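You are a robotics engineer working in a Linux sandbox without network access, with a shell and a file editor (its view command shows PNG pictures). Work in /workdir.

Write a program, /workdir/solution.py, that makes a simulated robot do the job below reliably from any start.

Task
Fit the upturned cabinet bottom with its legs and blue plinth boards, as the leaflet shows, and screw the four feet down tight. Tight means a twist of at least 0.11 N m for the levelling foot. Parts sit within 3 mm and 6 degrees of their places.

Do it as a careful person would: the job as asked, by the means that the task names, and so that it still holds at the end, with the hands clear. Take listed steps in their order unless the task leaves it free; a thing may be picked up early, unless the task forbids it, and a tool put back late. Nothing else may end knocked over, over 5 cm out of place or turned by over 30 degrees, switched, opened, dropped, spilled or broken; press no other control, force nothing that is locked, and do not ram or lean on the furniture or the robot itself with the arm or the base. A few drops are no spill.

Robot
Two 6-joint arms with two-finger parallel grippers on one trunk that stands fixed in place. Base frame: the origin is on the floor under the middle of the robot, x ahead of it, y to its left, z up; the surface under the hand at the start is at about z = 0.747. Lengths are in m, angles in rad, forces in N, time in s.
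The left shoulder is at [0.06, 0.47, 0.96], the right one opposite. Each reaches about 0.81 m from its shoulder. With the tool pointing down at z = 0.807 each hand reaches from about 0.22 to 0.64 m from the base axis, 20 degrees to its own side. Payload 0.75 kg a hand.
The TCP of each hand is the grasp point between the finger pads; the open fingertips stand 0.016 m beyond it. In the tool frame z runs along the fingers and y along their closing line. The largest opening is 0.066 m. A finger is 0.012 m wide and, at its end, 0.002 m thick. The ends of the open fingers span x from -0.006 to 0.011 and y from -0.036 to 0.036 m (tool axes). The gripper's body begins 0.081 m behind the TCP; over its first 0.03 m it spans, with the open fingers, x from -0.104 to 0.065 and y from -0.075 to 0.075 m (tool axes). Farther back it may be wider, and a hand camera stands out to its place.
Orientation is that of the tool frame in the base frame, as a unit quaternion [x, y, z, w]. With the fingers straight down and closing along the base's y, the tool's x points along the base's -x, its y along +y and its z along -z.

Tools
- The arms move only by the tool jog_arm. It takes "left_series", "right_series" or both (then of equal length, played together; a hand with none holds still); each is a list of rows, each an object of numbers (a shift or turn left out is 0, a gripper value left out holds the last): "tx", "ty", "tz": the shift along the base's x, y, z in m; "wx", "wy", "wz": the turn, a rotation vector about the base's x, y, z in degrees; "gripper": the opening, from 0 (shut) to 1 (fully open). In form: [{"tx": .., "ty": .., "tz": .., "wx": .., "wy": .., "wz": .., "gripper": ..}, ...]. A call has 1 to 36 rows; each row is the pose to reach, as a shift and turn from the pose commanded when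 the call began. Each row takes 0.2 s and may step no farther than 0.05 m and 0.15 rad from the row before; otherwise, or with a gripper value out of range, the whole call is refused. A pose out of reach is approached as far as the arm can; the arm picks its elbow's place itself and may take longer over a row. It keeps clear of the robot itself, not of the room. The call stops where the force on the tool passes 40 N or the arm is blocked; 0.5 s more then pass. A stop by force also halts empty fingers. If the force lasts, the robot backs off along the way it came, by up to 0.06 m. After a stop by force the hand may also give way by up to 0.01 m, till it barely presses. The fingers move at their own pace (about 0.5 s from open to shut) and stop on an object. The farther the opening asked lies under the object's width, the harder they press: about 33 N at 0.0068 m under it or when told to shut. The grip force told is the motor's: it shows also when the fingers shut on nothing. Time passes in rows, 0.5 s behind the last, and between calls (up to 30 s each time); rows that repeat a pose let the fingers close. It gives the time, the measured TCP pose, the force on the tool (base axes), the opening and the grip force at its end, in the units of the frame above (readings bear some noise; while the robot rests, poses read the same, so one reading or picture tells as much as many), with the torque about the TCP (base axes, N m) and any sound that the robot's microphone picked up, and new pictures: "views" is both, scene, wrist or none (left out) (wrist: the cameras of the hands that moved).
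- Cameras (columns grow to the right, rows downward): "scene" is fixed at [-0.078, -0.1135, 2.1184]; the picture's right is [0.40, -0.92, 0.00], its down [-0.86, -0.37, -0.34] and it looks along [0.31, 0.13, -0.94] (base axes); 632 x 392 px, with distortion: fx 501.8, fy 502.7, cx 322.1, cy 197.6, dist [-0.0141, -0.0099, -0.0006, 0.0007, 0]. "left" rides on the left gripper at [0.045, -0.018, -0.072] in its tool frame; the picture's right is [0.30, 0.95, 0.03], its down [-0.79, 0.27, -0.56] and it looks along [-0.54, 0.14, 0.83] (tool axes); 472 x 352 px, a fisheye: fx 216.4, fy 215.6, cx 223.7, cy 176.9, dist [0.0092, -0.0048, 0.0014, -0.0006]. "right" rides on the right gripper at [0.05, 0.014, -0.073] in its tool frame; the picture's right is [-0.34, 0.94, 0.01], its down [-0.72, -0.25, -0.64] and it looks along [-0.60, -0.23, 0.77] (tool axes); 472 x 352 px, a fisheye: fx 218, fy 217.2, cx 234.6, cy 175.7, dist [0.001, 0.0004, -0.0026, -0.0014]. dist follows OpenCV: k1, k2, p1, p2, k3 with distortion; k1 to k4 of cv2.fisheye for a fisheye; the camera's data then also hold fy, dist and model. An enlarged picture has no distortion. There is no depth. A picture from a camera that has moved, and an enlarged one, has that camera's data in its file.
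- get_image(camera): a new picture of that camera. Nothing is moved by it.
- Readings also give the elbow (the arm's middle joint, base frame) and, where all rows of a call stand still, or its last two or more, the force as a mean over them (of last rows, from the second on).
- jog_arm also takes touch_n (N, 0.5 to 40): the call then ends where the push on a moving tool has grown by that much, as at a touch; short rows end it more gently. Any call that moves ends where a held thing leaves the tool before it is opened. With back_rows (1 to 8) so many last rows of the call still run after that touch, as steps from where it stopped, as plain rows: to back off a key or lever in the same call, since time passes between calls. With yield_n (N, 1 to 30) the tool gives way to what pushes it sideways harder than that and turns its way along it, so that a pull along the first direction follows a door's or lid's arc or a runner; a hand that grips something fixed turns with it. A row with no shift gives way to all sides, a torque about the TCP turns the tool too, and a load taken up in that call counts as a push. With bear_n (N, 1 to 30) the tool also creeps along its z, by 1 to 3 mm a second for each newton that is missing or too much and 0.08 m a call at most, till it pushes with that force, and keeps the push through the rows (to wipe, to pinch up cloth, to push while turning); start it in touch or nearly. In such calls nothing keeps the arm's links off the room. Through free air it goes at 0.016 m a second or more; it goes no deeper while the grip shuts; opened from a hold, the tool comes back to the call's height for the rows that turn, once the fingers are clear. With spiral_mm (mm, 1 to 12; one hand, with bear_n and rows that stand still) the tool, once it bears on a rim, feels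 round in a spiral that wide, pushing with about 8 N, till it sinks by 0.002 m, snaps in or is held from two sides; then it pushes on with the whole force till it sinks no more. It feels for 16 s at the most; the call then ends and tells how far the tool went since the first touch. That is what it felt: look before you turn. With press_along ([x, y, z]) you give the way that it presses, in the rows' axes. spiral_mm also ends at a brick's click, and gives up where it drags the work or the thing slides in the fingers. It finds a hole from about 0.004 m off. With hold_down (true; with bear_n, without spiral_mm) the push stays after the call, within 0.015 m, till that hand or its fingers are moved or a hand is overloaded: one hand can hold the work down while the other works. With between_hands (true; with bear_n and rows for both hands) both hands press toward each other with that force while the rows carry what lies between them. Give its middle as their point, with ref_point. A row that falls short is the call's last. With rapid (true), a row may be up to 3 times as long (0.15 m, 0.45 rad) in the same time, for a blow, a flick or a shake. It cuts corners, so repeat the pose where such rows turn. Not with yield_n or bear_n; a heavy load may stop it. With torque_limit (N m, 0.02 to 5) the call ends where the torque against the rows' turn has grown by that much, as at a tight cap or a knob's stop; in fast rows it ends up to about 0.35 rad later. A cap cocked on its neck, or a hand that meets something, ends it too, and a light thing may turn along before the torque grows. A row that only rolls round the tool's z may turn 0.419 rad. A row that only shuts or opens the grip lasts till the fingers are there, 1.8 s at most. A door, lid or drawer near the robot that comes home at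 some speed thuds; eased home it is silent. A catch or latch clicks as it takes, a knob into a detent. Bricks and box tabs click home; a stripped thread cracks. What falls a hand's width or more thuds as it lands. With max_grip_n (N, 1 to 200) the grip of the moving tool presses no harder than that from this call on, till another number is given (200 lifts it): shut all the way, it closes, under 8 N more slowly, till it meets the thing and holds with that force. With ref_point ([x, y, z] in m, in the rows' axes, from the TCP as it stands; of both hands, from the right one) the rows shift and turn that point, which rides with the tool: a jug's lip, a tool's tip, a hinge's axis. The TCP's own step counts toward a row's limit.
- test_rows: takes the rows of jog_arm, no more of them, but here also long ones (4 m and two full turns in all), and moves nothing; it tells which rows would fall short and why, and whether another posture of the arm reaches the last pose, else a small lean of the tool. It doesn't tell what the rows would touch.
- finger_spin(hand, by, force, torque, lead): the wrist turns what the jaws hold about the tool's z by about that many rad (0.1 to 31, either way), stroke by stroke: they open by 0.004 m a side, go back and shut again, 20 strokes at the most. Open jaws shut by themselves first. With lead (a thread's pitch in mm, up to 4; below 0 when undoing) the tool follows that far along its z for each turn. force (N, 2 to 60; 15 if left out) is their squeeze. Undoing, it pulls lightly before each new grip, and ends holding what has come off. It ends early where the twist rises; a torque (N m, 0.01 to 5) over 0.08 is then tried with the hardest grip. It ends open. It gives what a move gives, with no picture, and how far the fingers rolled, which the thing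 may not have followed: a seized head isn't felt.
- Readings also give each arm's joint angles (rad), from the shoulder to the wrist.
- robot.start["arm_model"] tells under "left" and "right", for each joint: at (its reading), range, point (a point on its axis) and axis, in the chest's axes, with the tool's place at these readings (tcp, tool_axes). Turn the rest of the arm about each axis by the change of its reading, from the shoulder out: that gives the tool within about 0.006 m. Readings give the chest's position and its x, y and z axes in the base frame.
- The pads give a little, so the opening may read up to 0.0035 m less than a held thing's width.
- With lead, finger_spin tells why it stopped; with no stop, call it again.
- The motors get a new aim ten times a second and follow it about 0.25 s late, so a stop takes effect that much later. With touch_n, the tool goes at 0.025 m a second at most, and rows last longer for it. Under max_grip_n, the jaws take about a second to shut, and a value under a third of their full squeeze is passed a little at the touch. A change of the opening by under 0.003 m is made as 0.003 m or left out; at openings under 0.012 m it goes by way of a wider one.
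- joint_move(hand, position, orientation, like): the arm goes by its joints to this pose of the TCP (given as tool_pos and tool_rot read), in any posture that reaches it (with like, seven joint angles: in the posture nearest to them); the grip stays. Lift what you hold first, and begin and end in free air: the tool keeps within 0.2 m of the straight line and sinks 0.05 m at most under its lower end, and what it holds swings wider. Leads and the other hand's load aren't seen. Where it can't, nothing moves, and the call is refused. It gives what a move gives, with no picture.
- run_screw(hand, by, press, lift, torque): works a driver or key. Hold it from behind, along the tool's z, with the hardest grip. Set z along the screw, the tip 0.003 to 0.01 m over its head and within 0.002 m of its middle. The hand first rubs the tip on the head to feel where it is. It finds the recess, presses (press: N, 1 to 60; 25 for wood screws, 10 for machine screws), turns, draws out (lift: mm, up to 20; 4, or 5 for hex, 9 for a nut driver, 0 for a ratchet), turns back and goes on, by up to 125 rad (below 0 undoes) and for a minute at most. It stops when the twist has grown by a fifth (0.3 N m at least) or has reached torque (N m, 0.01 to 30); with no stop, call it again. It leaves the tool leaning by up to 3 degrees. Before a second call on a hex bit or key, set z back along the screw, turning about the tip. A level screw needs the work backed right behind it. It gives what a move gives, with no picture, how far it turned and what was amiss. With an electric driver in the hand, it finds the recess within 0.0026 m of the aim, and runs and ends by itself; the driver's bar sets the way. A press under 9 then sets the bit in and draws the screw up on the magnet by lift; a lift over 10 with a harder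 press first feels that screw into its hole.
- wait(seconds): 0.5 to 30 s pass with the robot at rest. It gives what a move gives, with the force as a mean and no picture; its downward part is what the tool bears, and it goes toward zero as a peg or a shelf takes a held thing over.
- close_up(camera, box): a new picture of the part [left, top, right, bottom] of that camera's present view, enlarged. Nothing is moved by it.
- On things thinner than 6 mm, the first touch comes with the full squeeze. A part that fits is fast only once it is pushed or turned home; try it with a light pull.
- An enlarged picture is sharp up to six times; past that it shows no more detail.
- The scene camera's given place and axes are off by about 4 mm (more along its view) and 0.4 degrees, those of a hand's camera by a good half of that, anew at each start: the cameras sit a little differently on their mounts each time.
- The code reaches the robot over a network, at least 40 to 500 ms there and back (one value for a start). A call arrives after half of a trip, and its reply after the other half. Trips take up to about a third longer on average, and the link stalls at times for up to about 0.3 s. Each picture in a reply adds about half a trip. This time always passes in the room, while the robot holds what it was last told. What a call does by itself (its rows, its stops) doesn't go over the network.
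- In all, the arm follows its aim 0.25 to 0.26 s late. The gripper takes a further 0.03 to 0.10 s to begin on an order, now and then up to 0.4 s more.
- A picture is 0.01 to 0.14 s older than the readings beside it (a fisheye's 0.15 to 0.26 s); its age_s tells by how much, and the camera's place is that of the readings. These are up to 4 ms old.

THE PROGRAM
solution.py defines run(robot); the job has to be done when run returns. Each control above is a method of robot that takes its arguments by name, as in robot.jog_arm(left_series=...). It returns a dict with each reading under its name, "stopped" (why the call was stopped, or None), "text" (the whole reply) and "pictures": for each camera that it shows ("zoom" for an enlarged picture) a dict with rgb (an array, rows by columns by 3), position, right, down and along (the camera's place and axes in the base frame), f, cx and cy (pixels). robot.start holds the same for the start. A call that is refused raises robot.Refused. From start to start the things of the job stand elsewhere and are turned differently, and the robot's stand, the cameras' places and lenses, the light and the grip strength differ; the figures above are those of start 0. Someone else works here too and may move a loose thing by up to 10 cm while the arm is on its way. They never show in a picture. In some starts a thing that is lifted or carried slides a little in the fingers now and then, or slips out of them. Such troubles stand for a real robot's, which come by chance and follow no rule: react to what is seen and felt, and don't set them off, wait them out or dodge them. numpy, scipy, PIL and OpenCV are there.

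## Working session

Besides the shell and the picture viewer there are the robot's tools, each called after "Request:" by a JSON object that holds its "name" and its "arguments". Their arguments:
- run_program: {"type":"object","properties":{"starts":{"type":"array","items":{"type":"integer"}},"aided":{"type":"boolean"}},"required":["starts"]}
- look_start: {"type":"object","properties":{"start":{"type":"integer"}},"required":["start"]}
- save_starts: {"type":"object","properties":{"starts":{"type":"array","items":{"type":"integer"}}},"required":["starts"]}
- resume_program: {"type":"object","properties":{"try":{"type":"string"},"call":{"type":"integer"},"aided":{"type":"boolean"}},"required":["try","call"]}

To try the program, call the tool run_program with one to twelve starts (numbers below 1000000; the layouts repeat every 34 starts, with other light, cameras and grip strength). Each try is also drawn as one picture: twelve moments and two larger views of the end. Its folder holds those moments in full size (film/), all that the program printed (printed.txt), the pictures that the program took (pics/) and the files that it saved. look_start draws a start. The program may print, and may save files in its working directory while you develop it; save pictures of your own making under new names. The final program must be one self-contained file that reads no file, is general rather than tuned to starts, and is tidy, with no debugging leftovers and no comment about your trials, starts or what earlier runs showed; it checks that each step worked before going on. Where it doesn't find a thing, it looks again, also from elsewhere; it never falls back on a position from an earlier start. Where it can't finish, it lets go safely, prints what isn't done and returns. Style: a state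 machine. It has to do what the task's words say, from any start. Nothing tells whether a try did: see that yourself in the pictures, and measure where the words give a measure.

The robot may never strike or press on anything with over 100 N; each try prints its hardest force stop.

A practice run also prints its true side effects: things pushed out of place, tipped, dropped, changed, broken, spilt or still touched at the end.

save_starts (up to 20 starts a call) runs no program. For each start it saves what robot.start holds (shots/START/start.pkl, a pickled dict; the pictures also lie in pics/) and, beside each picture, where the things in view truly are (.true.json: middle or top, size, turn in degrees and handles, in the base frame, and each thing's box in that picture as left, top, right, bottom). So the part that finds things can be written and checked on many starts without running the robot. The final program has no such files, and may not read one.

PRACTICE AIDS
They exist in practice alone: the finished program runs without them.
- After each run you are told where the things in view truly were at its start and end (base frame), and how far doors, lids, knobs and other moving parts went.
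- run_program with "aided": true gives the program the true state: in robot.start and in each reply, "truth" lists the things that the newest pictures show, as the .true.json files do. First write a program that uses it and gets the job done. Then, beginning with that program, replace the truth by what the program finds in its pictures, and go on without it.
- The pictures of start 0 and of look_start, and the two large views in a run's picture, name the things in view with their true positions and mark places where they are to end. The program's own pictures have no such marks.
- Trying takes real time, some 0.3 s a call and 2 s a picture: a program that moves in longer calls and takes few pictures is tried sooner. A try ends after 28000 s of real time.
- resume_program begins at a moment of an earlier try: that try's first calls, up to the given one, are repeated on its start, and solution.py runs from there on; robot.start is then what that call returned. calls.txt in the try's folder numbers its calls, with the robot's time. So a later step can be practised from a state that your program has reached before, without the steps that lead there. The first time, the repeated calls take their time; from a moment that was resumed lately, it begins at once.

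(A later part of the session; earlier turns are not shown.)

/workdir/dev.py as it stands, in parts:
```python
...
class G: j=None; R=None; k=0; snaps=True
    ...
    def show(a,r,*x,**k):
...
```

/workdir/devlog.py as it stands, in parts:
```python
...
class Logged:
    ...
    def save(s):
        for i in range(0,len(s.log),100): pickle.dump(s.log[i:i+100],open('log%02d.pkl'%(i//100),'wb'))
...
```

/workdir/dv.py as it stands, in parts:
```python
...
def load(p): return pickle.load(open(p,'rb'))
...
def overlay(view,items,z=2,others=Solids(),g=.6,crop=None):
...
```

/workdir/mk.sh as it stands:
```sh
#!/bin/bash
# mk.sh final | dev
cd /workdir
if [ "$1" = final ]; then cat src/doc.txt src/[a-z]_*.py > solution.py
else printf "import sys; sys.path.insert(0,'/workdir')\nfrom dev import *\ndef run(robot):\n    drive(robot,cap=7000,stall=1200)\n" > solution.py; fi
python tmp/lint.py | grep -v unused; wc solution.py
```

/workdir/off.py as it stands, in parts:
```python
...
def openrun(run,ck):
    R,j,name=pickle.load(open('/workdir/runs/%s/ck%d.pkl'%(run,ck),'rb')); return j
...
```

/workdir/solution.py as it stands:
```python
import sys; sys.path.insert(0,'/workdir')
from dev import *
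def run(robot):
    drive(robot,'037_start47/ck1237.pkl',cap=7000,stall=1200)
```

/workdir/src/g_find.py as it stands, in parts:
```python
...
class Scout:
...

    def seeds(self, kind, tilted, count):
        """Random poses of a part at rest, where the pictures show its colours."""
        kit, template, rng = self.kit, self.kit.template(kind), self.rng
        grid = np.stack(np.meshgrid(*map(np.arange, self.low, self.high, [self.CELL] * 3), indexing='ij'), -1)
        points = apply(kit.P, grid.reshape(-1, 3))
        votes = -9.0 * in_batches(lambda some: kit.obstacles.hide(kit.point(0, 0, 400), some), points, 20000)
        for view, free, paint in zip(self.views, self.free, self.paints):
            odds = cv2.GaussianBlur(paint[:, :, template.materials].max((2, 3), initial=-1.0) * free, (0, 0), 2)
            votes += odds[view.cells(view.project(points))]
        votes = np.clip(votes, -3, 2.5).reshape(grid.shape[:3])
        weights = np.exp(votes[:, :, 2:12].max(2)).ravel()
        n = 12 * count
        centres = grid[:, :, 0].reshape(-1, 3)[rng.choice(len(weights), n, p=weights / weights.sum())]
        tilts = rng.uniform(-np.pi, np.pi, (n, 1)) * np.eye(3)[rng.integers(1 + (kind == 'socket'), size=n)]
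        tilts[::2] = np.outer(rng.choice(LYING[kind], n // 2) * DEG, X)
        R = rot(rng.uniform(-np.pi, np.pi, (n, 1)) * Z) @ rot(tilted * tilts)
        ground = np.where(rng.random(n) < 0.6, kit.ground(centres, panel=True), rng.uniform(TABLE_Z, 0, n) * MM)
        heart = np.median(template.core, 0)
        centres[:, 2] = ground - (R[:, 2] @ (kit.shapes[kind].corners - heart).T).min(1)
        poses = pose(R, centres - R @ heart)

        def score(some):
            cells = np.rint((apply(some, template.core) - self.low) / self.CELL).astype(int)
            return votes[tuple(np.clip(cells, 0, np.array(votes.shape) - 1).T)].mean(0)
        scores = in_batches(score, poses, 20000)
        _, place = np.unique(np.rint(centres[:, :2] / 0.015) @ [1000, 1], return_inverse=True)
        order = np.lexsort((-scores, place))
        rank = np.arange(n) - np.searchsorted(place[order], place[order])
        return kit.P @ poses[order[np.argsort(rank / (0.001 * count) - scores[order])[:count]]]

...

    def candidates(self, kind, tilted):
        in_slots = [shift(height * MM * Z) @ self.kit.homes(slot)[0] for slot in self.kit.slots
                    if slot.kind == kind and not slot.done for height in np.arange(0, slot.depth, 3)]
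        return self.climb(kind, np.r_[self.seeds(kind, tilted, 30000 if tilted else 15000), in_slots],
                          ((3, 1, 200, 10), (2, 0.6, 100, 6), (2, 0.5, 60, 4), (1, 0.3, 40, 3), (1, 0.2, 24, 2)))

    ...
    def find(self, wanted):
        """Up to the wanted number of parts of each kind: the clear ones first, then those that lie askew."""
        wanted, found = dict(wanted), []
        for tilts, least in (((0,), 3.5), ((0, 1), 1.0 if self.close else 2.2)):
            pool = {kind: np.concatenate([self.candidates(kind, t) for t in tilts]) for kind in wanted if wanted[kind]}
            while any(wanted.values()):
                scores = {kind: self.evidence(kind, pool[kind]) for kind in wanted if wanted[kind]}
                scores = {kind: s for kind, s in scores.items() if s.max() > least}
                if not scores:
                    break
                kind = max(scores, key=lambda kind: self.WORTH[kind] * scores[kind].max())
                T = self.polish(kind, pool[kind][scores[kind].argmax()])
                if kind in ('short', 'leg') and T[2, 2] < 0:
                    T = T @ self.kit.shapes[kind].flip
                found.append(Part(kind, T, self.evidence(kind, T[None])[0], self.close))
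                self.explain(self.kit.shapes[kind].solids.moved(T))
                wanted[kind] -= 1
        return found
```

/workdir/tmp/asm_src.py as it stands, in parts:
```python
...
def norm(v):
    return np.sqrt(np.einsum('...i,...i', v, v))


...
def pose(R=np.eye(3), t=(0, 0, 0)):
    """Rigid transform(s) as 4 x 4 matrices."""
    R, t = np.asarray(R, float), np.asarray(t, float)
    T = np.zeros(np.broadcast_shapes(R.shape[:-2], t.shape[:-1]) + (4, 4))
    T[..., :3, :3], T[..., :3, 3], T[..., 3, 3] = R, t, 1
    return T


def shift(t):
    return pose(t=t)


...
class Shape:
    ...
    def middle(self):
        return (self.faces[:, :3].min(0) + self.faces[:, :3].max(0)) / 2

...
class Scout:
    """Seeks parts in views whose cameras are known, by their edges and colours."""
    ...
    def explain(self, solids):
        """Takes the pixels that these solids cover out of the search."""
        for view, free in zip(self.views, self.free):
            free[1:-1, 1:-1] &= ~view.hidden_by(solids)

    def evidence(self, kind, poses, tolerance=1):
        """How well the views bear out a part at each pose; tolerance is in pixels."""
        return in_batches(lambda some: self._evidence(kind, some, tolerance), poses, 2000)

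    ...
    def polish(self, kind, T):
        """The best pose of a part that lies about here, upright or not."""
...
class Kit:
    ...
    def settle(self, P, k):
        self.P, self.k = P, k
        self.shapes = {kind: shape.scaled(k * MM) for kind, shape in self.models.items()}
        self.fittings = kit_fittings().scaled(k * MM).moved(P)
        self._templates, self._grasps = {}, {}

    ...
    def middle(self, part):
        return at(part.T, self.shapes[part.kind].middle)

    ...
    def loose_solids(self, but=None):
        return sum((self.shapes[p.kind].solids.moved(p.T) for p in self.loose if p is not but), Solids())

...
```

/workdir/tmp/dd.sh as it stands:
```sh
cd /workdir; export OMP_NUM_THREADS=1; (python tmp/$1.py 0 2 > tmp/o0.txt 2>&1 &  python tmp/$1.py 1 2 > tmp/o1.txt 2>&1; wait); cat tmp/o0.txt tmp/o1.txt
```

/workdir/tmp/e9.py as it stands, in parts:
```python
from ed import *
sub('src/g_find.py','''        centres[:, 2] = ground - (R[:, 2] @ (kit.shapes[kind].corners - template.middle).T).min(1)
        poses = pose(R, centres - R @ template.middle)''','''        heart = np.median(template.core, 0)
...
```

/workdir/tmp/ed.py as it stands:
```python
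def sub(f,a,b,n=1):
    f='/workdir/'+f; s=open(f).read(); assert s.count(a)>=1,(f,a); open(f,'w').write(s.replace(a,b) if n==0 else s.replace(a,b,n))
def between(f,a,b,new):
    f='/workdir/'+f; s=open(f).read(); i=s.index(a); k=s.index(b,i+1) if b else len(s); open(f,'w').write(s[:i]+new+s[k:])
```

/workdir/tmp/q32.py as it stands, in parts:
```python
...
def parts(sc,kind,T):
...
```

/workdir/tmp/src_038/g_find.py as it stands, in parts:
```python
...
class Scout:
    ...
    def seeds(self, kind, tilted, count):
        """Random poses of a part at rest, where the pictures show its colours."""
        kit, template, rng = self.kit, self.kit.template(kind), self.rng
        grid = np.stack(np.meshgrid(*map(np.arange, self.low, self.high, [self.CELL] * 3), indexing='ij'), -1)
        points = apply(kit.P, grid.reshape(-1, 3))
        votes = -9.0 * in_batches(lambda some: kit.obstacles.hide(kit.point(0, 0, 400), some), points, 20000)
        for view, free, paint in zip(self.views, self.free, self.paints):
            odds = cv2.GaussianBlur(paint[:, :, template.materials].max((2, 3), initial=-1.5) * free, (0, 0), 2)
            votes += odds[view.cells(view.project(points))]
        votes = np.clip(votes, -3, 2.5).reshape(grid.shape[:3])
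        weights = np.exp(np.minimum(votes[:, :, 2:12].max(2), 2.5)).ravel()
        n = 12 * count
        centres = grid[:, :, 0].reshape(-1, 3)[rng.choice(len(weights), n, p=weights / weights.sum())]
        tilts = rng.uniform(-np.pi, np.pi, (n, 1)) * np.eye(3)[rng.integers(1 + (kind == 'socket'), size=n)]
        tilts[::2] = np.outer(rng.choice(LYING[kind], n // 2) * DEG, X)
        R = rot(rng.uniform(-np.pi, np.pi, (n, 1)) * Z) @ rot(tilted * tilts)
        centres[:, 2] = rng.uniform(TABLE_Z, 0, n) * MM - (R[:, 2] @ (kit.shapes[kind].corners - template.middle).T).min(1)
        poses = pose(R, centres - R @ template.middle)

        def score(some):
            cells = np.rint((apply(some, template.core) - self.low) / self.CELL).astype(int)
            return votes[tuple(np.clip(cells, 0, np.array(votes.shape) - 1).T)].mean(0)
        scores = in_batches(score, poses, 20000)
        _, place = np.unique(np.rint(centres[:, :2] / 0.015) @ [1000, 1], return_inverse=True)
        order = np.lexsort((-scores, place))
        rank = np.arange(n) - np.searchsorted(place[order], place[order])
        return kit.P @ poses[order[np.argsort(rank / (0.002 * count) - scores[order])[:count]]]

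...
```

```bash
cd /workdir/tmp; python - <<'E'
from ed import *
sub('src/g_find.py',"rank / (0.001 * count)","rank / (0.0013 * count)")
sub('src/g_find.py',"""        wanted, found = dict(wanted), []
        for tilts, least in (((0,), 3.5), ((0, 1), 1.0 if self.close else 2.2)):
            pool = {kind: np.concatenate([self.candidates(kind, t) for t in tilts]) for kind in wanted if wanted[kind]}
""","""        wanted, found, pool = dict(wanted), [], {kind: np.zeros((0, 4, 4)) for kind in wanted}
        for tilts, least in (((0,), 3.5), ((0, 1), 1.0)) if self.close else (((0,), 3.5), ((0, 1), 3.5), ((0, 0, 1), 2.2)):
            for kind in filter(wanted.get, wanted):
                pool[kind] = np.concatenate([pool[kind]] + [self.candidates(kind, tilted) for tilted in tilts])
""")
E
cd ..; S="45 49 83 117 98 64" bash tmp/dd.sh sc1
```

```text
45 74s 15 {'long': 1} lost  | new 
98 54s 15 {'foot': 1} lost  | new 
49 82s 15 {'leg': 1} lost leg4.0(582,-154) | new 
64 54s 16 {} lost  | new foot3.4(698,-175)
83 53s 15 {'leg': 1} lost  | new 
117 73s 15 {'leg': 1} lost foot2.7(418,-384) | new leg5.3(295,-186) foot3.3(420,-381)
```

```bash
cd /workdir/tmp; cat q32.py; cat > q36.py <<'E'
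from q32 import *
j=openrun('037_start45',22); kit=j.kit; kit.settle(kit.P,kit.k); views=[s[0] for s in j.sightings]; sc=Scout(kit,views); sh=kit.shapes['long']
P=np.array([pose(rot(a*Z),(.535+dx,.398+dy,.783))@shift(-sh.middle) for a in np.arange(0,6.28,.015) for dx in np.arange(-.006,.006,.003) for dy in np.arange(-.006,.006,.003)])
T=P[sc.evidence('long',P).argmax()]; T=sc.polish('long',T); print(sc.evidence('long',T[None]),at(T,sh.middle)*1e3)
kit=Kit(); kit.settle(j.kit.P,j.kit.k); kit.obstacles=j.kit.obstacles; sc=Scout(kit,views); sh=kit.shapes['long']
print([sc.evidence('long',T[None],t) for t in (1,2,3)])
for i,v in enumerate(views): print(i,Scout(kit,[v]).evidence('long',T[None]))
sc.explain(j.kit.loose_solids()); print([sc.evidence('long',T[None],t) for t in (1,2,3)])
Image.fromarray(np.vstack([np.hstack([overlay(views[i],[(sh,T,(255,0,0))],z=1.5) for i in r]) for r in ((0,1),(2,3))])).save('m.png')
E
python q36.py
```

```text
import sys; sys.path.insert(0,'/workdir')
from off import *
import json
def parts(sc,kind,T):
    t=sc.kit.template(kind); T=T[None]
    for view,free,paint in zip(sc.views,sc.free,sc.paints):
        sight=at(inv(T),view.eye)-t.middle; way=(sight@WAYS.T).argmax(1); e,f,b=(r[way] for r in(t.edges,t.faces,t.beside))
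        votes,cells=edge_votes(view,e,T,1); fr=free[cells].mean(); lines=((votes-.41)*free[cells]).mean()
        cells=view.cells(view.project(apply(T,f[...,:3]))); up=(f[...,3:6]*T[:,None,2,:3]).sum(2)>.45
        col=(paint[cells+(f[...,6].astype(int),up.astype(int))]*free[cells]).mean()
        cells=view.cells(view.project(apply(T,b))); sp=(paint[cells][:,:,t.materials].max((2,3),initial=0)*free[cells]).mean()
        print('   d %.2f free %.2f lines %.2f col %.2f spill %.2f'%(norm(sight)[0],fr,5*lines,.6*col,.8*sp))
def case98():
    j=openrun('037_start98',377); views=[]; j.kit.settle(j.kit.P,j.kit.k)
    for f in sorted(glob.glob('/workdir/runs/037_start98/pics/*_left.png'))[-6:-3]:
        p=json.load(open(f.replace('png','json'))); p['rgb']=np.array(Image.open(f).convert('RGB'))
        j.arm.calibration.moved(np.ones(6)); v=j.arm._view(p); j.fix([v],Solids()); views.append(v)
    j.kit.loose=[p for p in j.kit.loose if p.kind!='leg']
    return j,views
if __name__=='__main__':
    j,views=case98(); kit=j.kit
    sc=Scout(kit,views,j.spot,.16); sc.explain(sum([kit.shapes[s.kind].solids.moved(kit.homes(s)[0]) for s in kit.slots if s.done],kit.loose_solids()))
    P=np.array([pose(rot(a*Z),(.494+dx,.083+dy,kit.P[2,3])) for a in np.arange(0,1.57,.1) for dx in np.arange(-.012,.012,.001) for dy in np.arange(-.012,.012,.001)])
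    e=sc.evidence('leg',P); T=P[e.argmax()]; print(e.max(),T[:3,3]); parts(sc,'leg',T)
    c=sc.candidates('leg',0); print(c[:3,:3,3],sc.evidence('leg',c)[:3])
    j=openrun('037_start45',22); kit=j.kit; views=[s[0] for s in j.sightings]; kit.settle(kit.P,kit.k); sc=Scout(kit,views)
    P=np.array([pose(rot(a*Z),(.535+dx,.398+dy,.783))@shift(-kit.shapes['long'].middle) for a in np.arange(0,6.28,.015) for dx in np.arange(-.006,.006,.0015) for dy in np.arange(-.006,.006,.0015)])
    e=sc.evidence('long',P); T=P[e.argmax()]; print(len(views),e.max(),T[:3,3]); parts(sc,'long',T); print([sc.evidence('long',T[None],t) for t in(2,3)])
    c=sc.candidates('long',0); print(c[:3,:3,3],sc.evidence('long',c)[:3])
[4.78] [534.09 398.72 786.66]
[array([4.82]), array([5.87]), array([5.68])]
0 [0.84]
1 [1.51]
2 [2.25]
3 [2.79]
4 [0.74]
5 [0.]
6 [0.33]
[array([4.86]), array([5.92]), array([5.72])]
```

View /workdir/tmp/m.png

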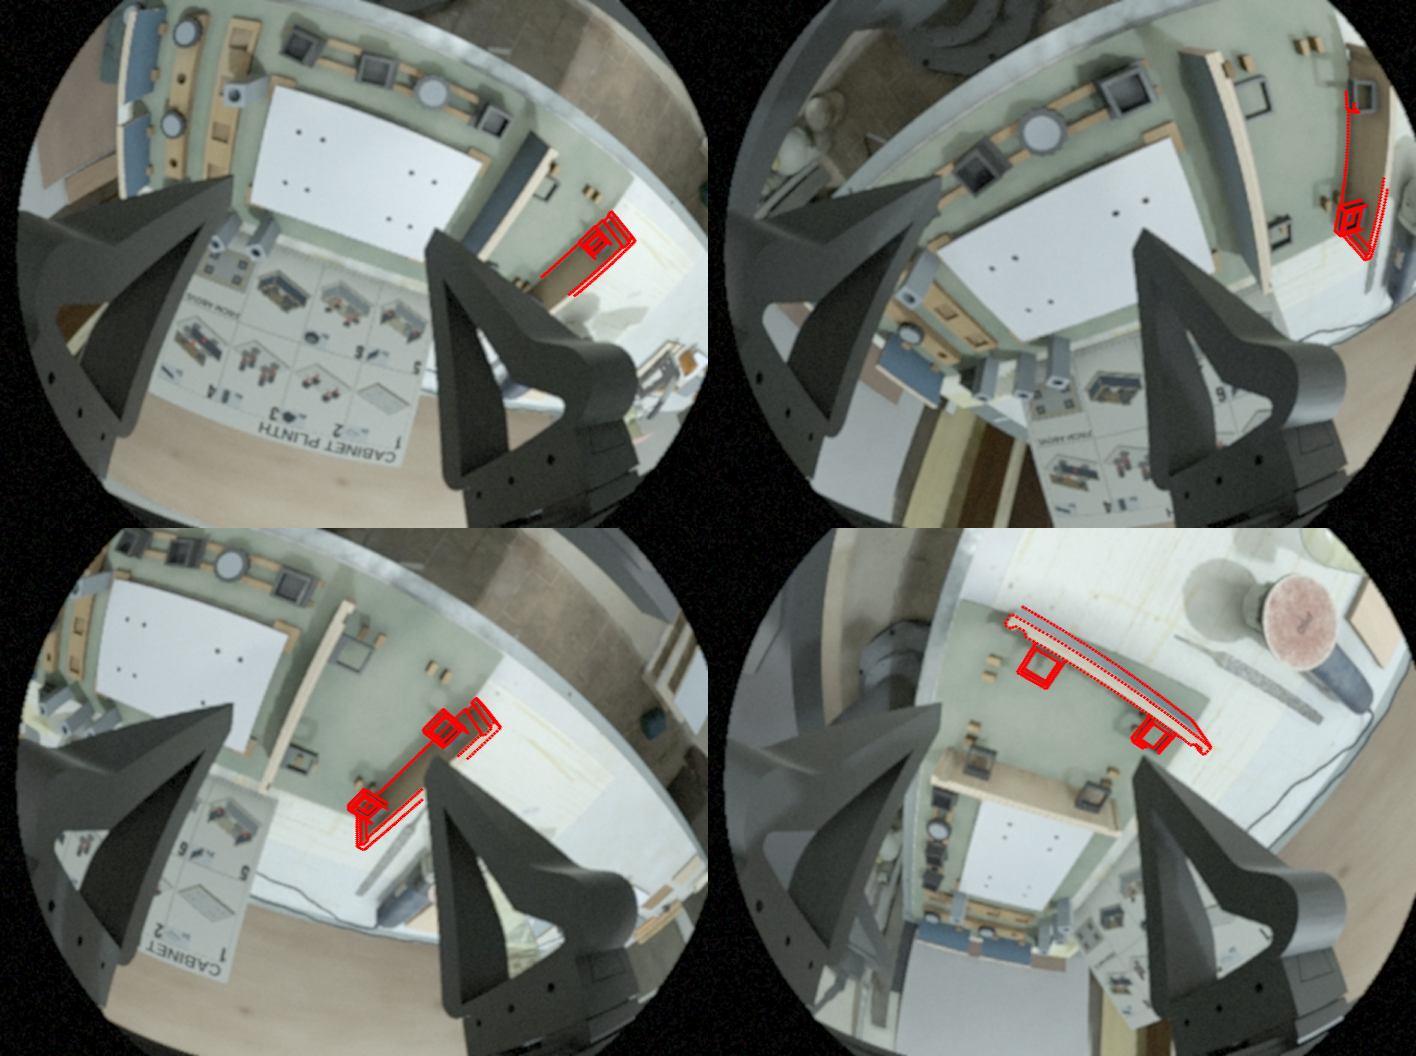

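```bash
cd /workdir/tmp; python - <<'E'
from ed import *
sub('src/g_find.py',"rank / (0.0013 * count) - scores[order]","rank / (0.002 * count) - scores[order]")
sub('src/g_find.py',"votes = np.clip(votes, -3, 2.5).reshape","votes = trust * np.clip(votes, -3, 2.5).reshape")
sub('src/g_find.py','''    def seeds(self, kind, tilted, count):
        """Random poses of a part at rest, where the pictures show its colours."""''','''    def seeds(self, kind, tilted, trust):
        """Random poses of a part at rest; the greater the trust, the more they keep to where its colours show."""
        count = 30000 if tilted else 15000''')
sub('src/g_find.py',"def candidates(self, kind, tilted):","def candidates(self, kind, tilted, trust):")
sub('src/g_find.py',"self.seeds(kind, tilted, 30000 if tilted else 15000)","self.seeds(kind, tilted, trust)")
sub('src/g_find.py',"""        for tilts, least in (((0,), 3.5), ((0, 1), 1.0)) if self.close else (((0,), 3.5), ((0, 1), 3.5), ((0, 0, 1), 2.2)):
""","""        later = [((0, 1), 1, 1.0)] if self.close else [((0, 1), 0.7, 3.5), ((0, 0, 1), 0.2, 2.2)]
        for tilts, trust, least in [((0,), 1, 3.5)] + later:
""")
sub('src/g_find.py',"self.candidates(kind, tilted)","self.candidates(kind, tilted, trust)")
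E
cd ..; S="45 49 83 117 98 64" bash tmp/dd.sh sc1
```

```text
45 66s 16 {} lost  | new long3.7(533,398)
98 49s 15 {'foot': 1} lost  | new 
49 71s 15 {'leg': 1} lost leg4.0(582,-154) | new 
64 49s 16 {} lost  | new foot3.4(698,-176)
83 62s 15 {'leg': 1} lost  | new 
117 80s 15 {'leg': 1} lost foot2.7(418,-384) | new leg5.3(295,-186) foot3.1(422,-380)
```

```bash
cd /workdir/tmp; cat > q37.py <<'E'
from q32 import *
f=sorted(glob.glob('/workdir/runs/0[23]*start49/ck[12][0-9].pkl'))[-1]; print(f)
j=load(f)[1]; old=j.kit; kit=Kit(); kit.settle(old.P,old.k); kit.obstacles=old.obstacles; views=[x[0] for x in j.sightings]; sh=kit.shapes['leg']
p=min(old.loose,key=lambda p:norm(kit.middle(p)[:2]-[.582,-.154])); sc=Scout(kit,views); T=p.T
print(inv(kit.P)@T*1e3,[sc.evidence('leg',T[None],t) for t in (1,2,3)]); parts(sc,'leg',T)
for tl,tr in ((0,1),(1,1),(1,.7),(1,.2)):
    S=sc.seeds('leg',tl,tr); d=norm(at(S,sh.middle)-at(T,sh.middle)); a=abs(S[:,:3,2]@T[:3,2]); n=(d<.012)&(a>.95); e=sc.evidence('leg',S,3); print(n.sum(),np.sort(e[n])[::-1][:4],np.sort(e)[::-1][[0,50,200,1000]])
Image.fromarray(np.hstack([overlay(views[i],[(sh,T,(255,0,0))],z=1.5) for i in (5,6)])).save('m.png')
E
python q37.py
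```

```text
/workdir/runs/033_start49/ck24.pklTraceback (most recent call last):
  File "/workdir/tmp/q37.py", line 3, in <module>
    j=load(f)[1]; old=j.kit; kit=Kit(); kit.settle(old.P,old.k); kit.obstacles=old.obstacles; views=[x[0] for x in j.sightings]; sh=kit.shapes['leg']
                                                                               ^^^^^^^^^^^^^
AttributeError: 'Kit' object has no attribute 'obstacles'
```

View /workdir/tmp/m.png

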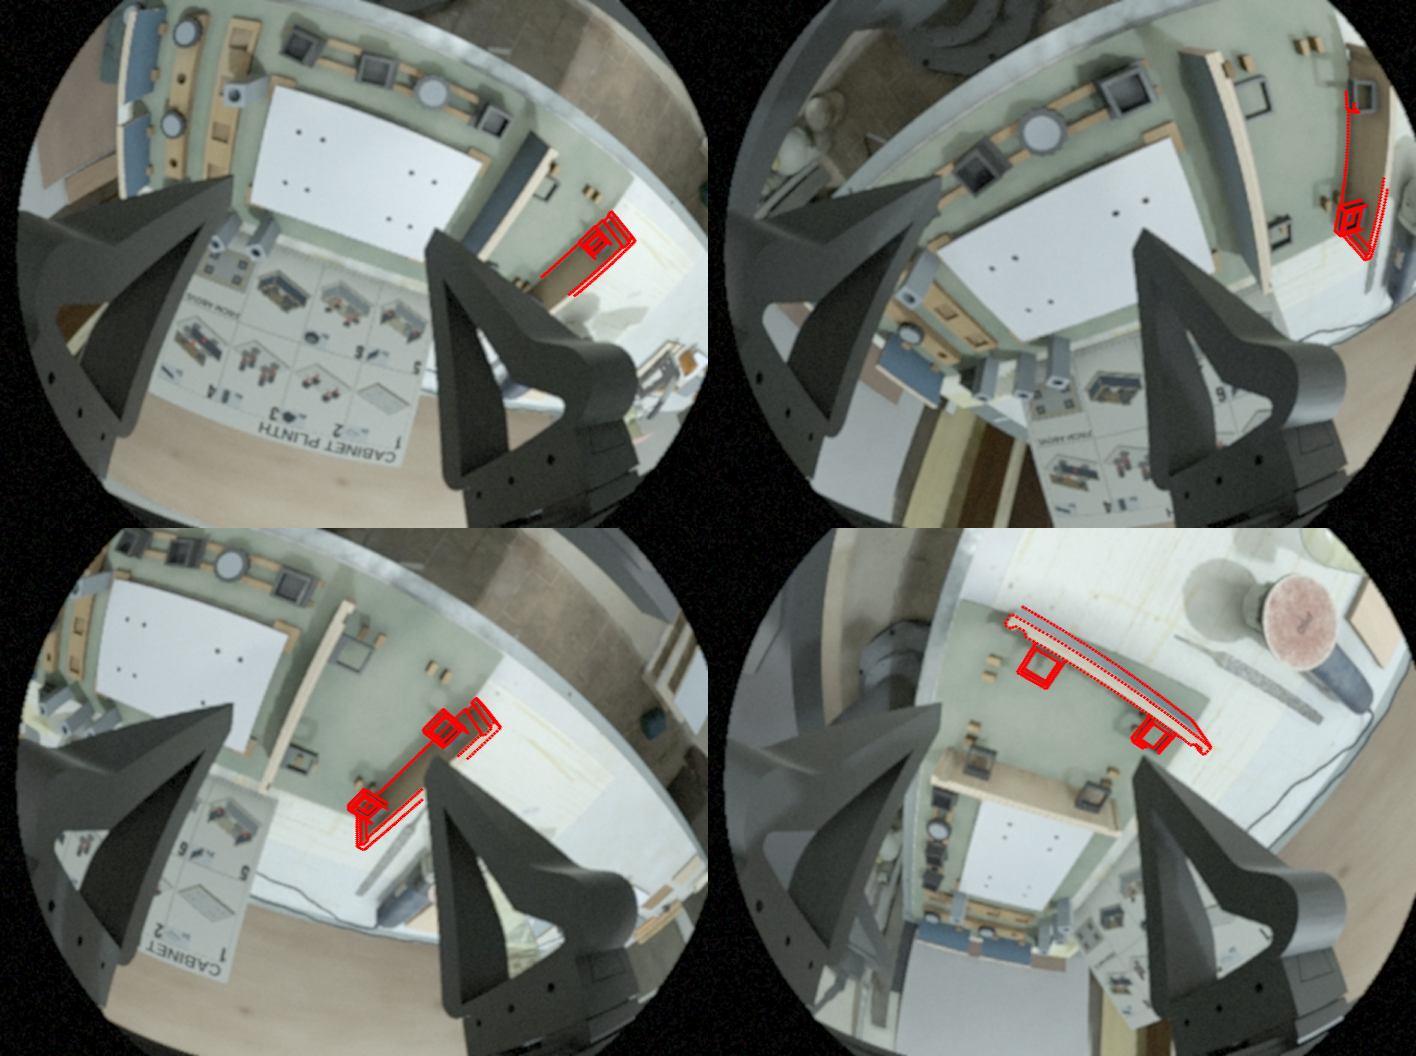

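```bash
cd /workdir/tmp; sed -i "s/kit.obstacles=old.obstacles/kit.obstacles=getattr(old,'leaflet',Solids())/" q37.py; python q37.py
```

```text
/workdir/runs/033_start49/ck24.pklTraceback (most recent call last):
  File "/workdir/tmp/q37.py", line 4, in <module>
    p=min(old.loose,key=lambda p:norm(kit.middle(p)[:2]-[.582,-.154])); sc=Scout(kit,views); T=p.T
  File "/workdir/tmp/q37.py", line 4, in <lambda>
    p=min(old.loose,key=lambda p:norm(kit.middle(p)[:2]-[.582,-.154])); sc=Scout(kit,views); T=p.T
                                      ~~~~~~~~~~^^^
  File "/workdir/tmp/asm_src.py", line 1622, in middle
    return at(part.T, self.shapes[part.kind].middle)
                      ~~~~~~~~~~~^^^^^^^^^^^
KeyError: 'x'
```

```bash
cd /workdir/tmp; sed -i "s/p=min(old.loose,/p=min([p for p in old.loose if p.kind=='leg'],/" q37.py; python q37.py
```

```text
/workdir/runs/033_start49/ck24.pkl
[[-999.97   -2.52    7.67 -132.77]
 [  -2.86 -777.66 -628.68 -139.08]
 [   7.54 -628.69  777.62  -21.83]
 [   0.      0.      0.   1000.  ]] [array([-0.31]), array([1.45]), array([1.86])]
   d 0.49 free 0.26 lines -0.02 col 0.24 spill 0.05
   d 0.49 free 1.00 lines 0.14 col 0.82 spill 0.25
   d 0.57 free 0.27 lines 0.11 col 0.12 spill 0.05
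   d 0.69 free 1.00 lines 0.44 col 0.77 spill 0.61
   d 0.44 free 1.00 lines -0.41 col 0.83 spill 0.57
   d 0.47 free 1.00 lines 0.08 col 0.80 spill 0.68
   d 0.19 free 1.00 lines 0.17 col -0.90 spill 0.23
0 [] [ 7.57  4.95  2.74 -0.56]
3 [ 0.87  0.86 -0.6 ] [ 6.59  4.05  1.8  -0.89]
6 [ 1.43  0.63  0.52 -0.59] [ 6.1   4.12  1.62 -0.83]
1 [0.02] [ 5.85  3.22  0.46 -0.84]
```

View /workdir/tmp/m.png

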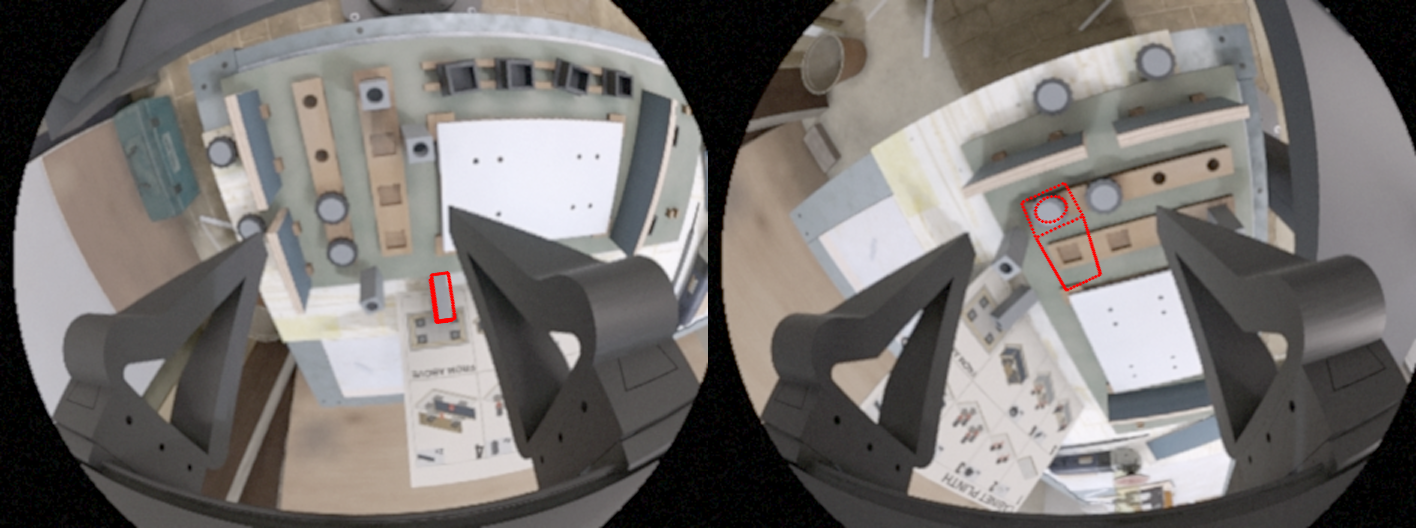

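```bash
cd /workdir; ./mk.sh final; head -20 solution.py; df -h /workdir | tail -1; free -m | head -2
```

```text
undefined x in top
undefined y in top
unknown attrs {'joint_move'}
never used set() lines 2395 longest 128
  2405  15178 120418 solution.py
"""Fits the upturned cabinet bottom with its sockets, legs, plinth boards and feet, in the leaflet's order.

The parts are found by fitting edge models to the hand cameras' pictures, and each arm's errors are
tracked by where its camera sees the work. Job is the state machine:

    gauge > seek_panel > survey > choose > approach > grasp > carry > enter > seat or screw > release > verify

and back to choose, until review has measured the finished work. A part that lies badly goes by way of
set_down, one that sticks by way of back_out, and one that is missing is sought in inspect and hunt.
"""
import functools
import itertools

import cv2
import numpy as np
from scipy.spatial.transform import Rotation

MM = 1e-3
DEG = np.pi / 180
X, Y, Z = np.eye(3)
/dev/vda        252G   12G   70G  14% /
               total        used        free      shared  buff/cache   available
Mem:            3983         397        2680          13        1139        3586
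```

Request:
{"name": "run_program", "arguments": {"starts": [12,16]}}

```text
start 12: the program ran to its end; ended at 2241 s after 1038 calls; force stops 0; side effects: none; picture: runs/039_start12/film.png
truly, at the start (base frame, m): leg socket middle [0.327, 0.276, 0.776], turned 96.0 degrees; square leg middle [0.318, -0.043, 0.793], turned 86.0 degrees; leg socket middle [0.323, 0.205, 0.776], turned -91.0 degrees; square leg middle [0.573, -0.006, 0.791], turned 146.0 degrees; leg socket middle [0.317, 0.113, 0.776], turned 87.0 degrees; square leg middle [0.445, -0.049, 0.793], turned 90.0 degrees; leg socket middle [0.313, 0.023, 0.776], turned 102.0 degrees; square leg middle [0.58, 0.085, 0.791], turned 170.0 degrees; long plinth board middle [0.418, 0.336, 0.791], turned -7.0 degrees; short plinth board middle [0.345, -0.18, 0.791], turned 177.0 degrees; long plinth board middle [0.461, 0.469, 0.791], turned -135.0 degrees; short plinth board middle [0.488, -0.212, 0.791], turned 170.0 degrees; levelling foot middle [0.314, -0.113, 0.774], turned -13.0 degrees; levelling foot middle [0.378, -0.116, 0.774], turned -49.0 degrees; levelling foot middle [0.363, -0.23, 0.758], turned -20.0 degrees; levelling foot middle [0.442, -0.12, 0.774], turned -171.0 degrees
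truly, at the end (base frame, m): leg socket middle [0.418, 0.073, 0.78], turned 86.0 degrees; square leg middle [0.5, 0.214, 0.81], turned 177.0 degrees; leg socket middle [0.499, 0.214, 0.78], turned -93.0 degrees; square leg middle [0.418, 0.073, 0.81], turned 175.0 degrees; leg socket middle [0.492, 0.069, 0.78], turned 86.0 degrees; square leg middle [0.426, 0.218, 0.81], turned -3.0 degrees; leg socket middle [0.426, 0.218, 0.78], turned 87.0 degrees; square leg middle [0.492, 0.069, 0.81], turned 176.0 degrees; long plinth board middle [0.413, 0.146, 0.806], turned -93.0 degrees; short plinth board middle [0.465, 0.252, 0.806], turned -3.0 degrees; long plinth board middle [0.505, 0.14, 0.806], turned 86.0 degrees; short plinth board middle [0.453, 0.035, 0.806], turned -3.0 degrees; levelling foot middle [0.5, 0.214, 0.843], turned -39.0 degrees; levelling foot middle [0.492, 0.069, 0.843], turned 171.0 degrees; levelling foot middle [0.418, 0.073, 0.843], turned 152.0 degrees; levelling foot middle [0.426, 0.218, 0.843], turned 84.0 degrees
All parts are fitted and the feet are tight.

start 16: the program ran to its end; ended at 3384 s after 1633 calls; force stops 0; side effects: none; picture: runs/039_start16/film.png
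truly, at the start (base frame, m): leg socket middle [0.351, 0.266, 0.776], turned 176.0 degrees; square leg middle [0.361, -0.084, 0.794], turned 176.0 degrees; leg socket middle [0.368, 0.154, 0.777], turned 81.0 degrees; square leg middle [0.423, -0.088, 0.794], turned 86.0 degrees; leg socket middle [0.362, 0.067, 0.777], turned 93.0 degrees; square leg middle [0.485, -0.092, 0.794], turned 86.0 degrees; leg socket middle [0.358, -0.006, 0.777], turned 68.0 degrees; square leg middle [0.597, -0.061, 0.792], turned -161.0 degrees; long plinth board middle [0.529, 0.274, 0.792], turned -1.0 degrees; short plinth board middle [0.385, -0.217, 0.792], turned 176.0 degrees; long plinth board middle [0.504, 0.395, 0.792], turned -150.0 degrees; short plinth board middle [0.537, -0.227, 0.792], turned 176.0 degrees; levelling foot middle [0.357, -0.152, 0.775], turned 86.0 degrees; levelling foot middle [0.63, -0.17, 0.76], turned -101.0 degrees; levelling foot middle [0.48, -0.159, 0.775], turned -101.0 degrees; levelling foot middle [0.542, -0.163, 0.775], turned -166.0 degrees
truly, at the end (base frame, m): leg socket middle [0.541, 0.162, 0.78], turned -94.0 degrees; square leg middle [0.541, 0.162, 0.81], turned -93.0 degrees; leg socket middle [0.532, 0.021, 0.781], turned -94.0 degrees; square leg middle [0.533, 0.021, 0.81], turned 177.0 degrees; leg socket middle [0.469, 0.166, 0.78], turned 86.0 degrees; square leg middle [0.469, 0.166, 0.81], turned 176.0 degrees; leg socket middle [0.46, 0.026, 0.781], turned 86.0 degrees; square leg middle [0.458, 0.025, 0.81], turned -94.0 degrees; long plinth board middle [0.454, 0.096, 0.806], turned -94.0 degrees; short plinth board middle [0.493, -0.012, 0.806], turned 3.0 degrees; long plinth board middle [0.547, 0.091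, 0.806], turned 87.0 degrees; short plinth board middle [0.509, 0.196, 0.806], turned -1.0 degrees; levelling foot middle [0.541, 0.162, 0.842], turned -177.0 degrees; levelling foot middle [0.457, 0.026, 0.843], turned 8.0 degrees; levelling foot middle [0.469, 0.166, 0.842], turned -6.0 degrees; levelling foot middle [0.534, 0.021, 0.842], turned -55.0 degrees
Not done: near right foot
```

```bash
cd /workdir; ls runs | tail -4; ls runs/039_start16 runs/039_start16/film; ls runs/039_start16/pics | wc -l; ls runs/039_start16/pics | tail -12; tail -5 runs/039_start16/calls.txt | cut -c1-300; cat runs/039_start16/printed.txt
```

```text
037_start99
038_start47
039_start12
039_start16
runs/039_start16:
calls.txt
film
film.png
pics
printed.txt
solution.py

runs/039_start16/film:
00_0s.png
01_99s.png
02_162s.png
03_334s.png
04_518s.png
05_797s.png
06_1094s.png
07_1346s.png
08_1665s.png
09_2283s.png
10_2811s.png
11_3384s.png
884
978_zoom.json
978_zoom.png
991_zoom.json
991_zoom.png
993_zoom.json
993_zoom.png
995_right.json
995_right.png
997_right.json
997_right.png
999_right.json
999_right.png
1629 3355.1 s get_image
1630 3355.3 s close_up
1631 3355.5 s close_up
1632 3381.8 s jog_arm
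1633 3383.8 s jog_arm
Not done: near right foot
```

View /workdir/runs/039_start16/film.png

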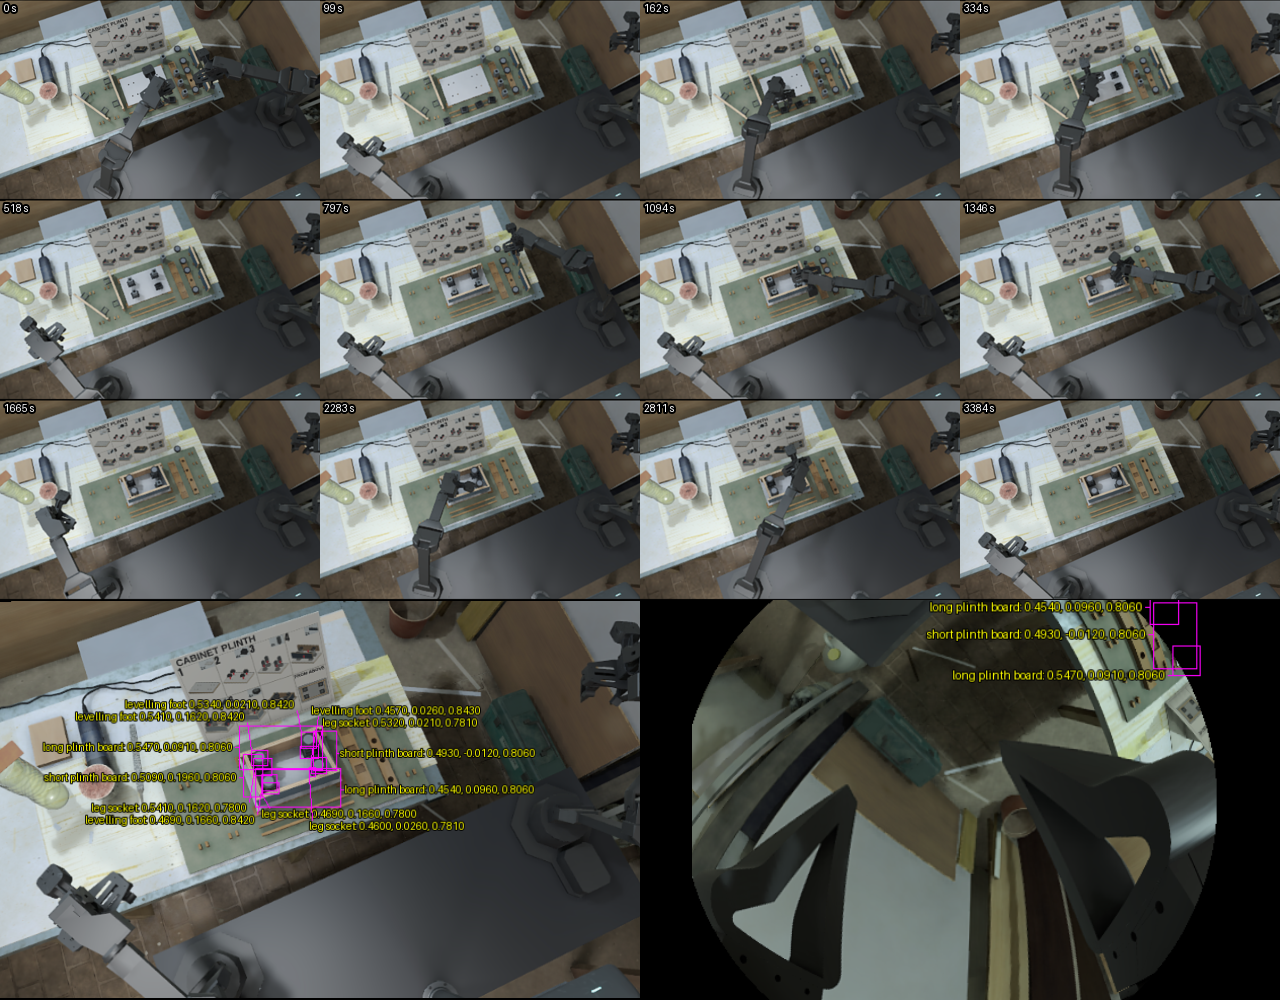

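```bash
cd /workdir; cat tmp/pic.py; ls runs/039_start16/pics/*.png | xargs -n1 basename | sed 's/.png//; s/_zoom/z/; s/_left/L/; s/_right/R/' | sort -n | awk '$1+0>420' | tr '\n' ' '
```

```text
import sys; sys.path.insert(0,'/workdir')
from off import *
L=log(sys.argv[1]); ims=[Image.fromarray(list(L[int(n)][2]['pictures'].values())[0]['rgb']) for n in sys.argv[2:]]
ims=[im.resize((int(im.width*480/im.height),480),Image.LANCZOS) for im in ims]
W=Image.new('RGB',(sum(i.width for i in ims),480)); x=0
for im in ims: W.paste(im,(x,0)); x+=im.width
W.save('/workdir/tmp/m.png')
425L 426z 428L 429z 434L 435z 448L 449z 451z 453z 458L 459z 461L 462z 468L 469z 481L 482z 487z 490z 496R 497z 509z 512z 514z 519L 520z 522L 523z 534L 535z 561L 562z 567z 569z 576R 577z 579R 580z 591R 592z 596R 597z 609R 610z 613R 614z 630R 631z 632R 633z 634R 635z 639R 640z 655R 656z 662R 663z 672z 676z 681R 682z 684R 685z 698R 699z 716R 717z 719R 720z 722z 732R 733z 735R 736z 741z 750R 751z 756z 759z 767L 768z 770L 771z 773L 774z 791L 792z 794z 808z 810z 815R 816z 818R 819z 821R 822z 848L 849z 851z 859L 860z 864z 873L 874z 876z 885L 886z 888z 900z 903z 908R 909z 923z 925z 930L 931z 933L 934z 936L 937z 952L 953z 955L 956z 975L 976z 978z 991z 993z 995R 997R 999R 1001z 1003z 1008R 1009z 1011R 1012z 1014R 1015z 1040L 1041z 1044z 1053L 1054z 1057z 1066L 1067z 1072z 1081L 1082z 1086z 1096L 1097z 1100z 1112L 1113z 1116z 1123L 1124z 1126L 1127z 1129z 1138L 1139z 1141z 1150L 1151z 1154z 1164L 1165z 1169z 1177L 1178z 1181z 1190L 1191z 1195z 1204L 1205z 1209z 1221L 1222z 1226z 1235L 1236z 1239z 1243z 1245z 1252L 1253z 1255L 1256z 1258z 1268L 1269z 1271z 1284L 1285z 1287z 1294L 1295z 1297L 1298z 1301z 1310L 1311z 1315z 1323L 1324z 1327z 1336L 1337z 1341z 1350L 1351z 1353z 1361L 1362z 1365z 1373L 1374z 1379R 1380z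 1381z 1386L 1387z 1388z 1391L 1392z 1393z 1395L 1396z 1398z 1407L 1408z 1410L 1411z 1413L 1414z 1417z 1427L 1428z 1433R 1434z 1435z 1440L 1441z 1442z 1445L 1446z 1447z 1449L 1450z 1452z 1463L 1464z 1469R 1470z 1471z 1476L 1477z 1478z 1480L 1481z 1482z 1484L 1485z 1489z 1492L 1493z 1496z 1505L 1506z 1511R 1512z 1513z 1518L 1519z 1520z 1522L 1523z 1524z 1526L 1527z 1531z 1543L 1544z 1550R 1551z 1552z 1557L 1558z 1559z 1561L 1562z 1563z 1565L 1566z 1568L 1569z 1572z 1583L 1584z 1589R 1590z 1591z 1596L 1597z 1598z 1600L 1601z 1602z 1605L 1606z 1609z 1619L 1620z 1622L 1623z 1626z 1637L 1638z 1643R 1644z 1645z 1650L 1651z 1652z 1654L 1655z 1656z 1658L 1659z 1663z 1665L 1666z 1670z 1682L 1683z 1689R 1690z 1691z 1696L 1697z 1698z 1700L 1701z 1702z 
```

```bash
cd /workdir; cat > tmp/pp.py <<'E'
import sys,glob
from PIL import Image,ImageDraw
run,cols,h=sys.argv[1],int(sys.argv[2]),int(sys.argv[3]); ims=[]
for n in sys.argv[4:]:
    im=Image.open(glob.glob('/workdir/runs/%s/pics/%03d_*.png'%(run,int(n)))[0]).convert('RGB'); im=im.resize((int(im.width*h/im.height),h),Image.LANCZOS); ImageDraw.Draw(im).text((4,4),n,fill=(255,0,0)); ims.append(im)
w=max(i.width for i in ims); W=Image.new('RGB',(w*cols,h*((len(ims)-1)//cols+1)))
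for i,im in enumerate(ims): W.paste(im,(i%cols*w,i//cols*h))
W.save('/workdir/tmp/m.png')
E
python tmp/pp.py 039_start16 3 480 1380 1381 1387 1388 1392 1393
```

```text
(no output)
```

View /workdir/tmp/m.png

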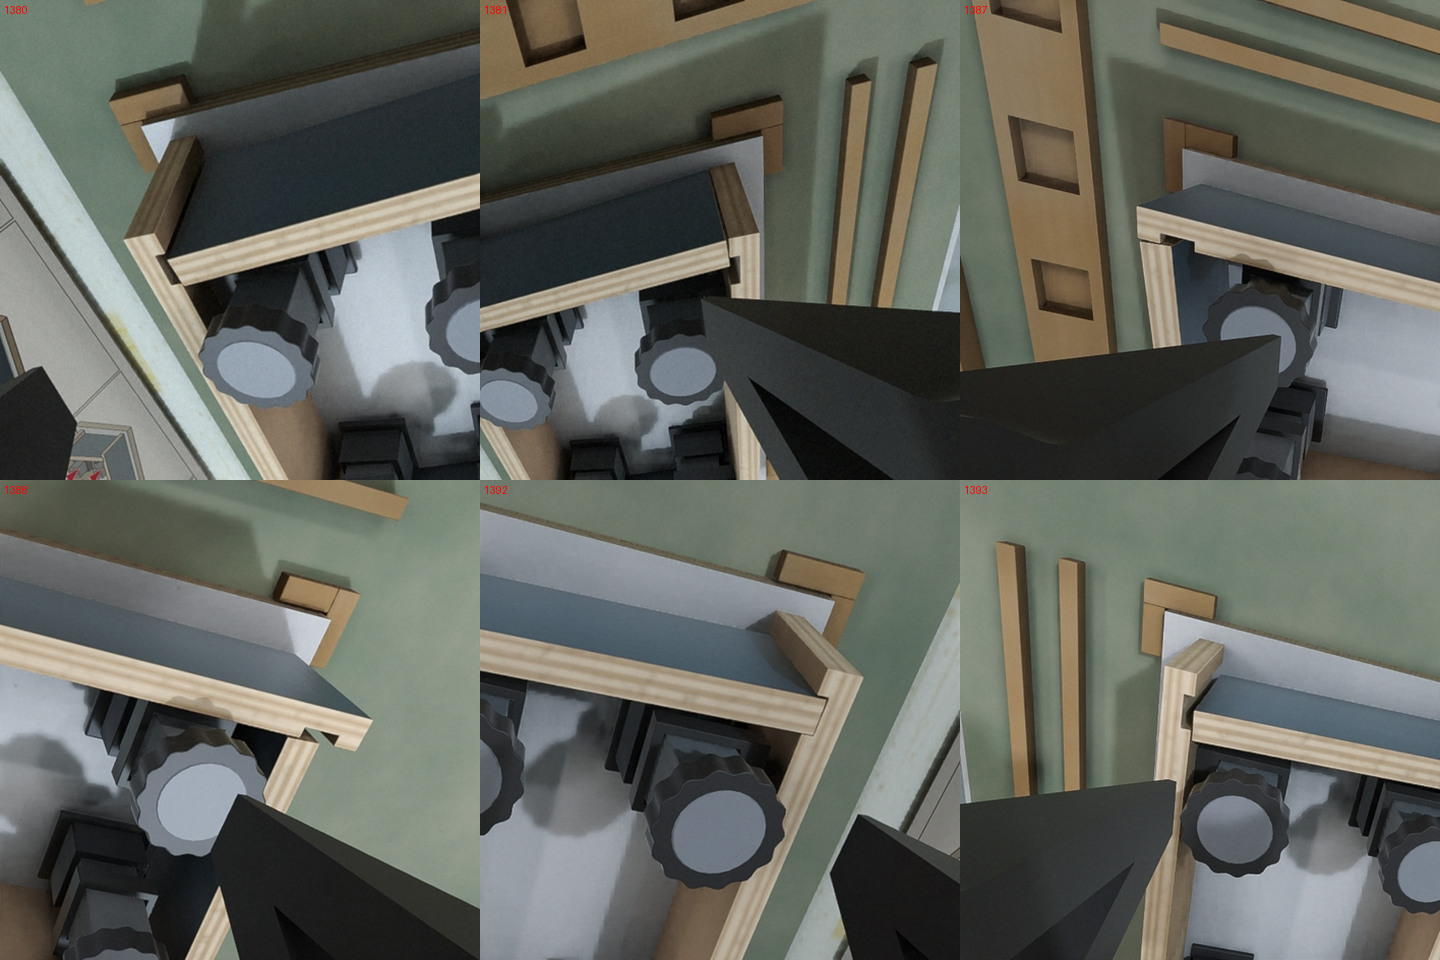

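```bash
cd /workdir; python tmp/pp.py 039_start16 4 352 613 698 716 735 770 818 848 873 933 952 1011 1040
```

```text
(no output)
```

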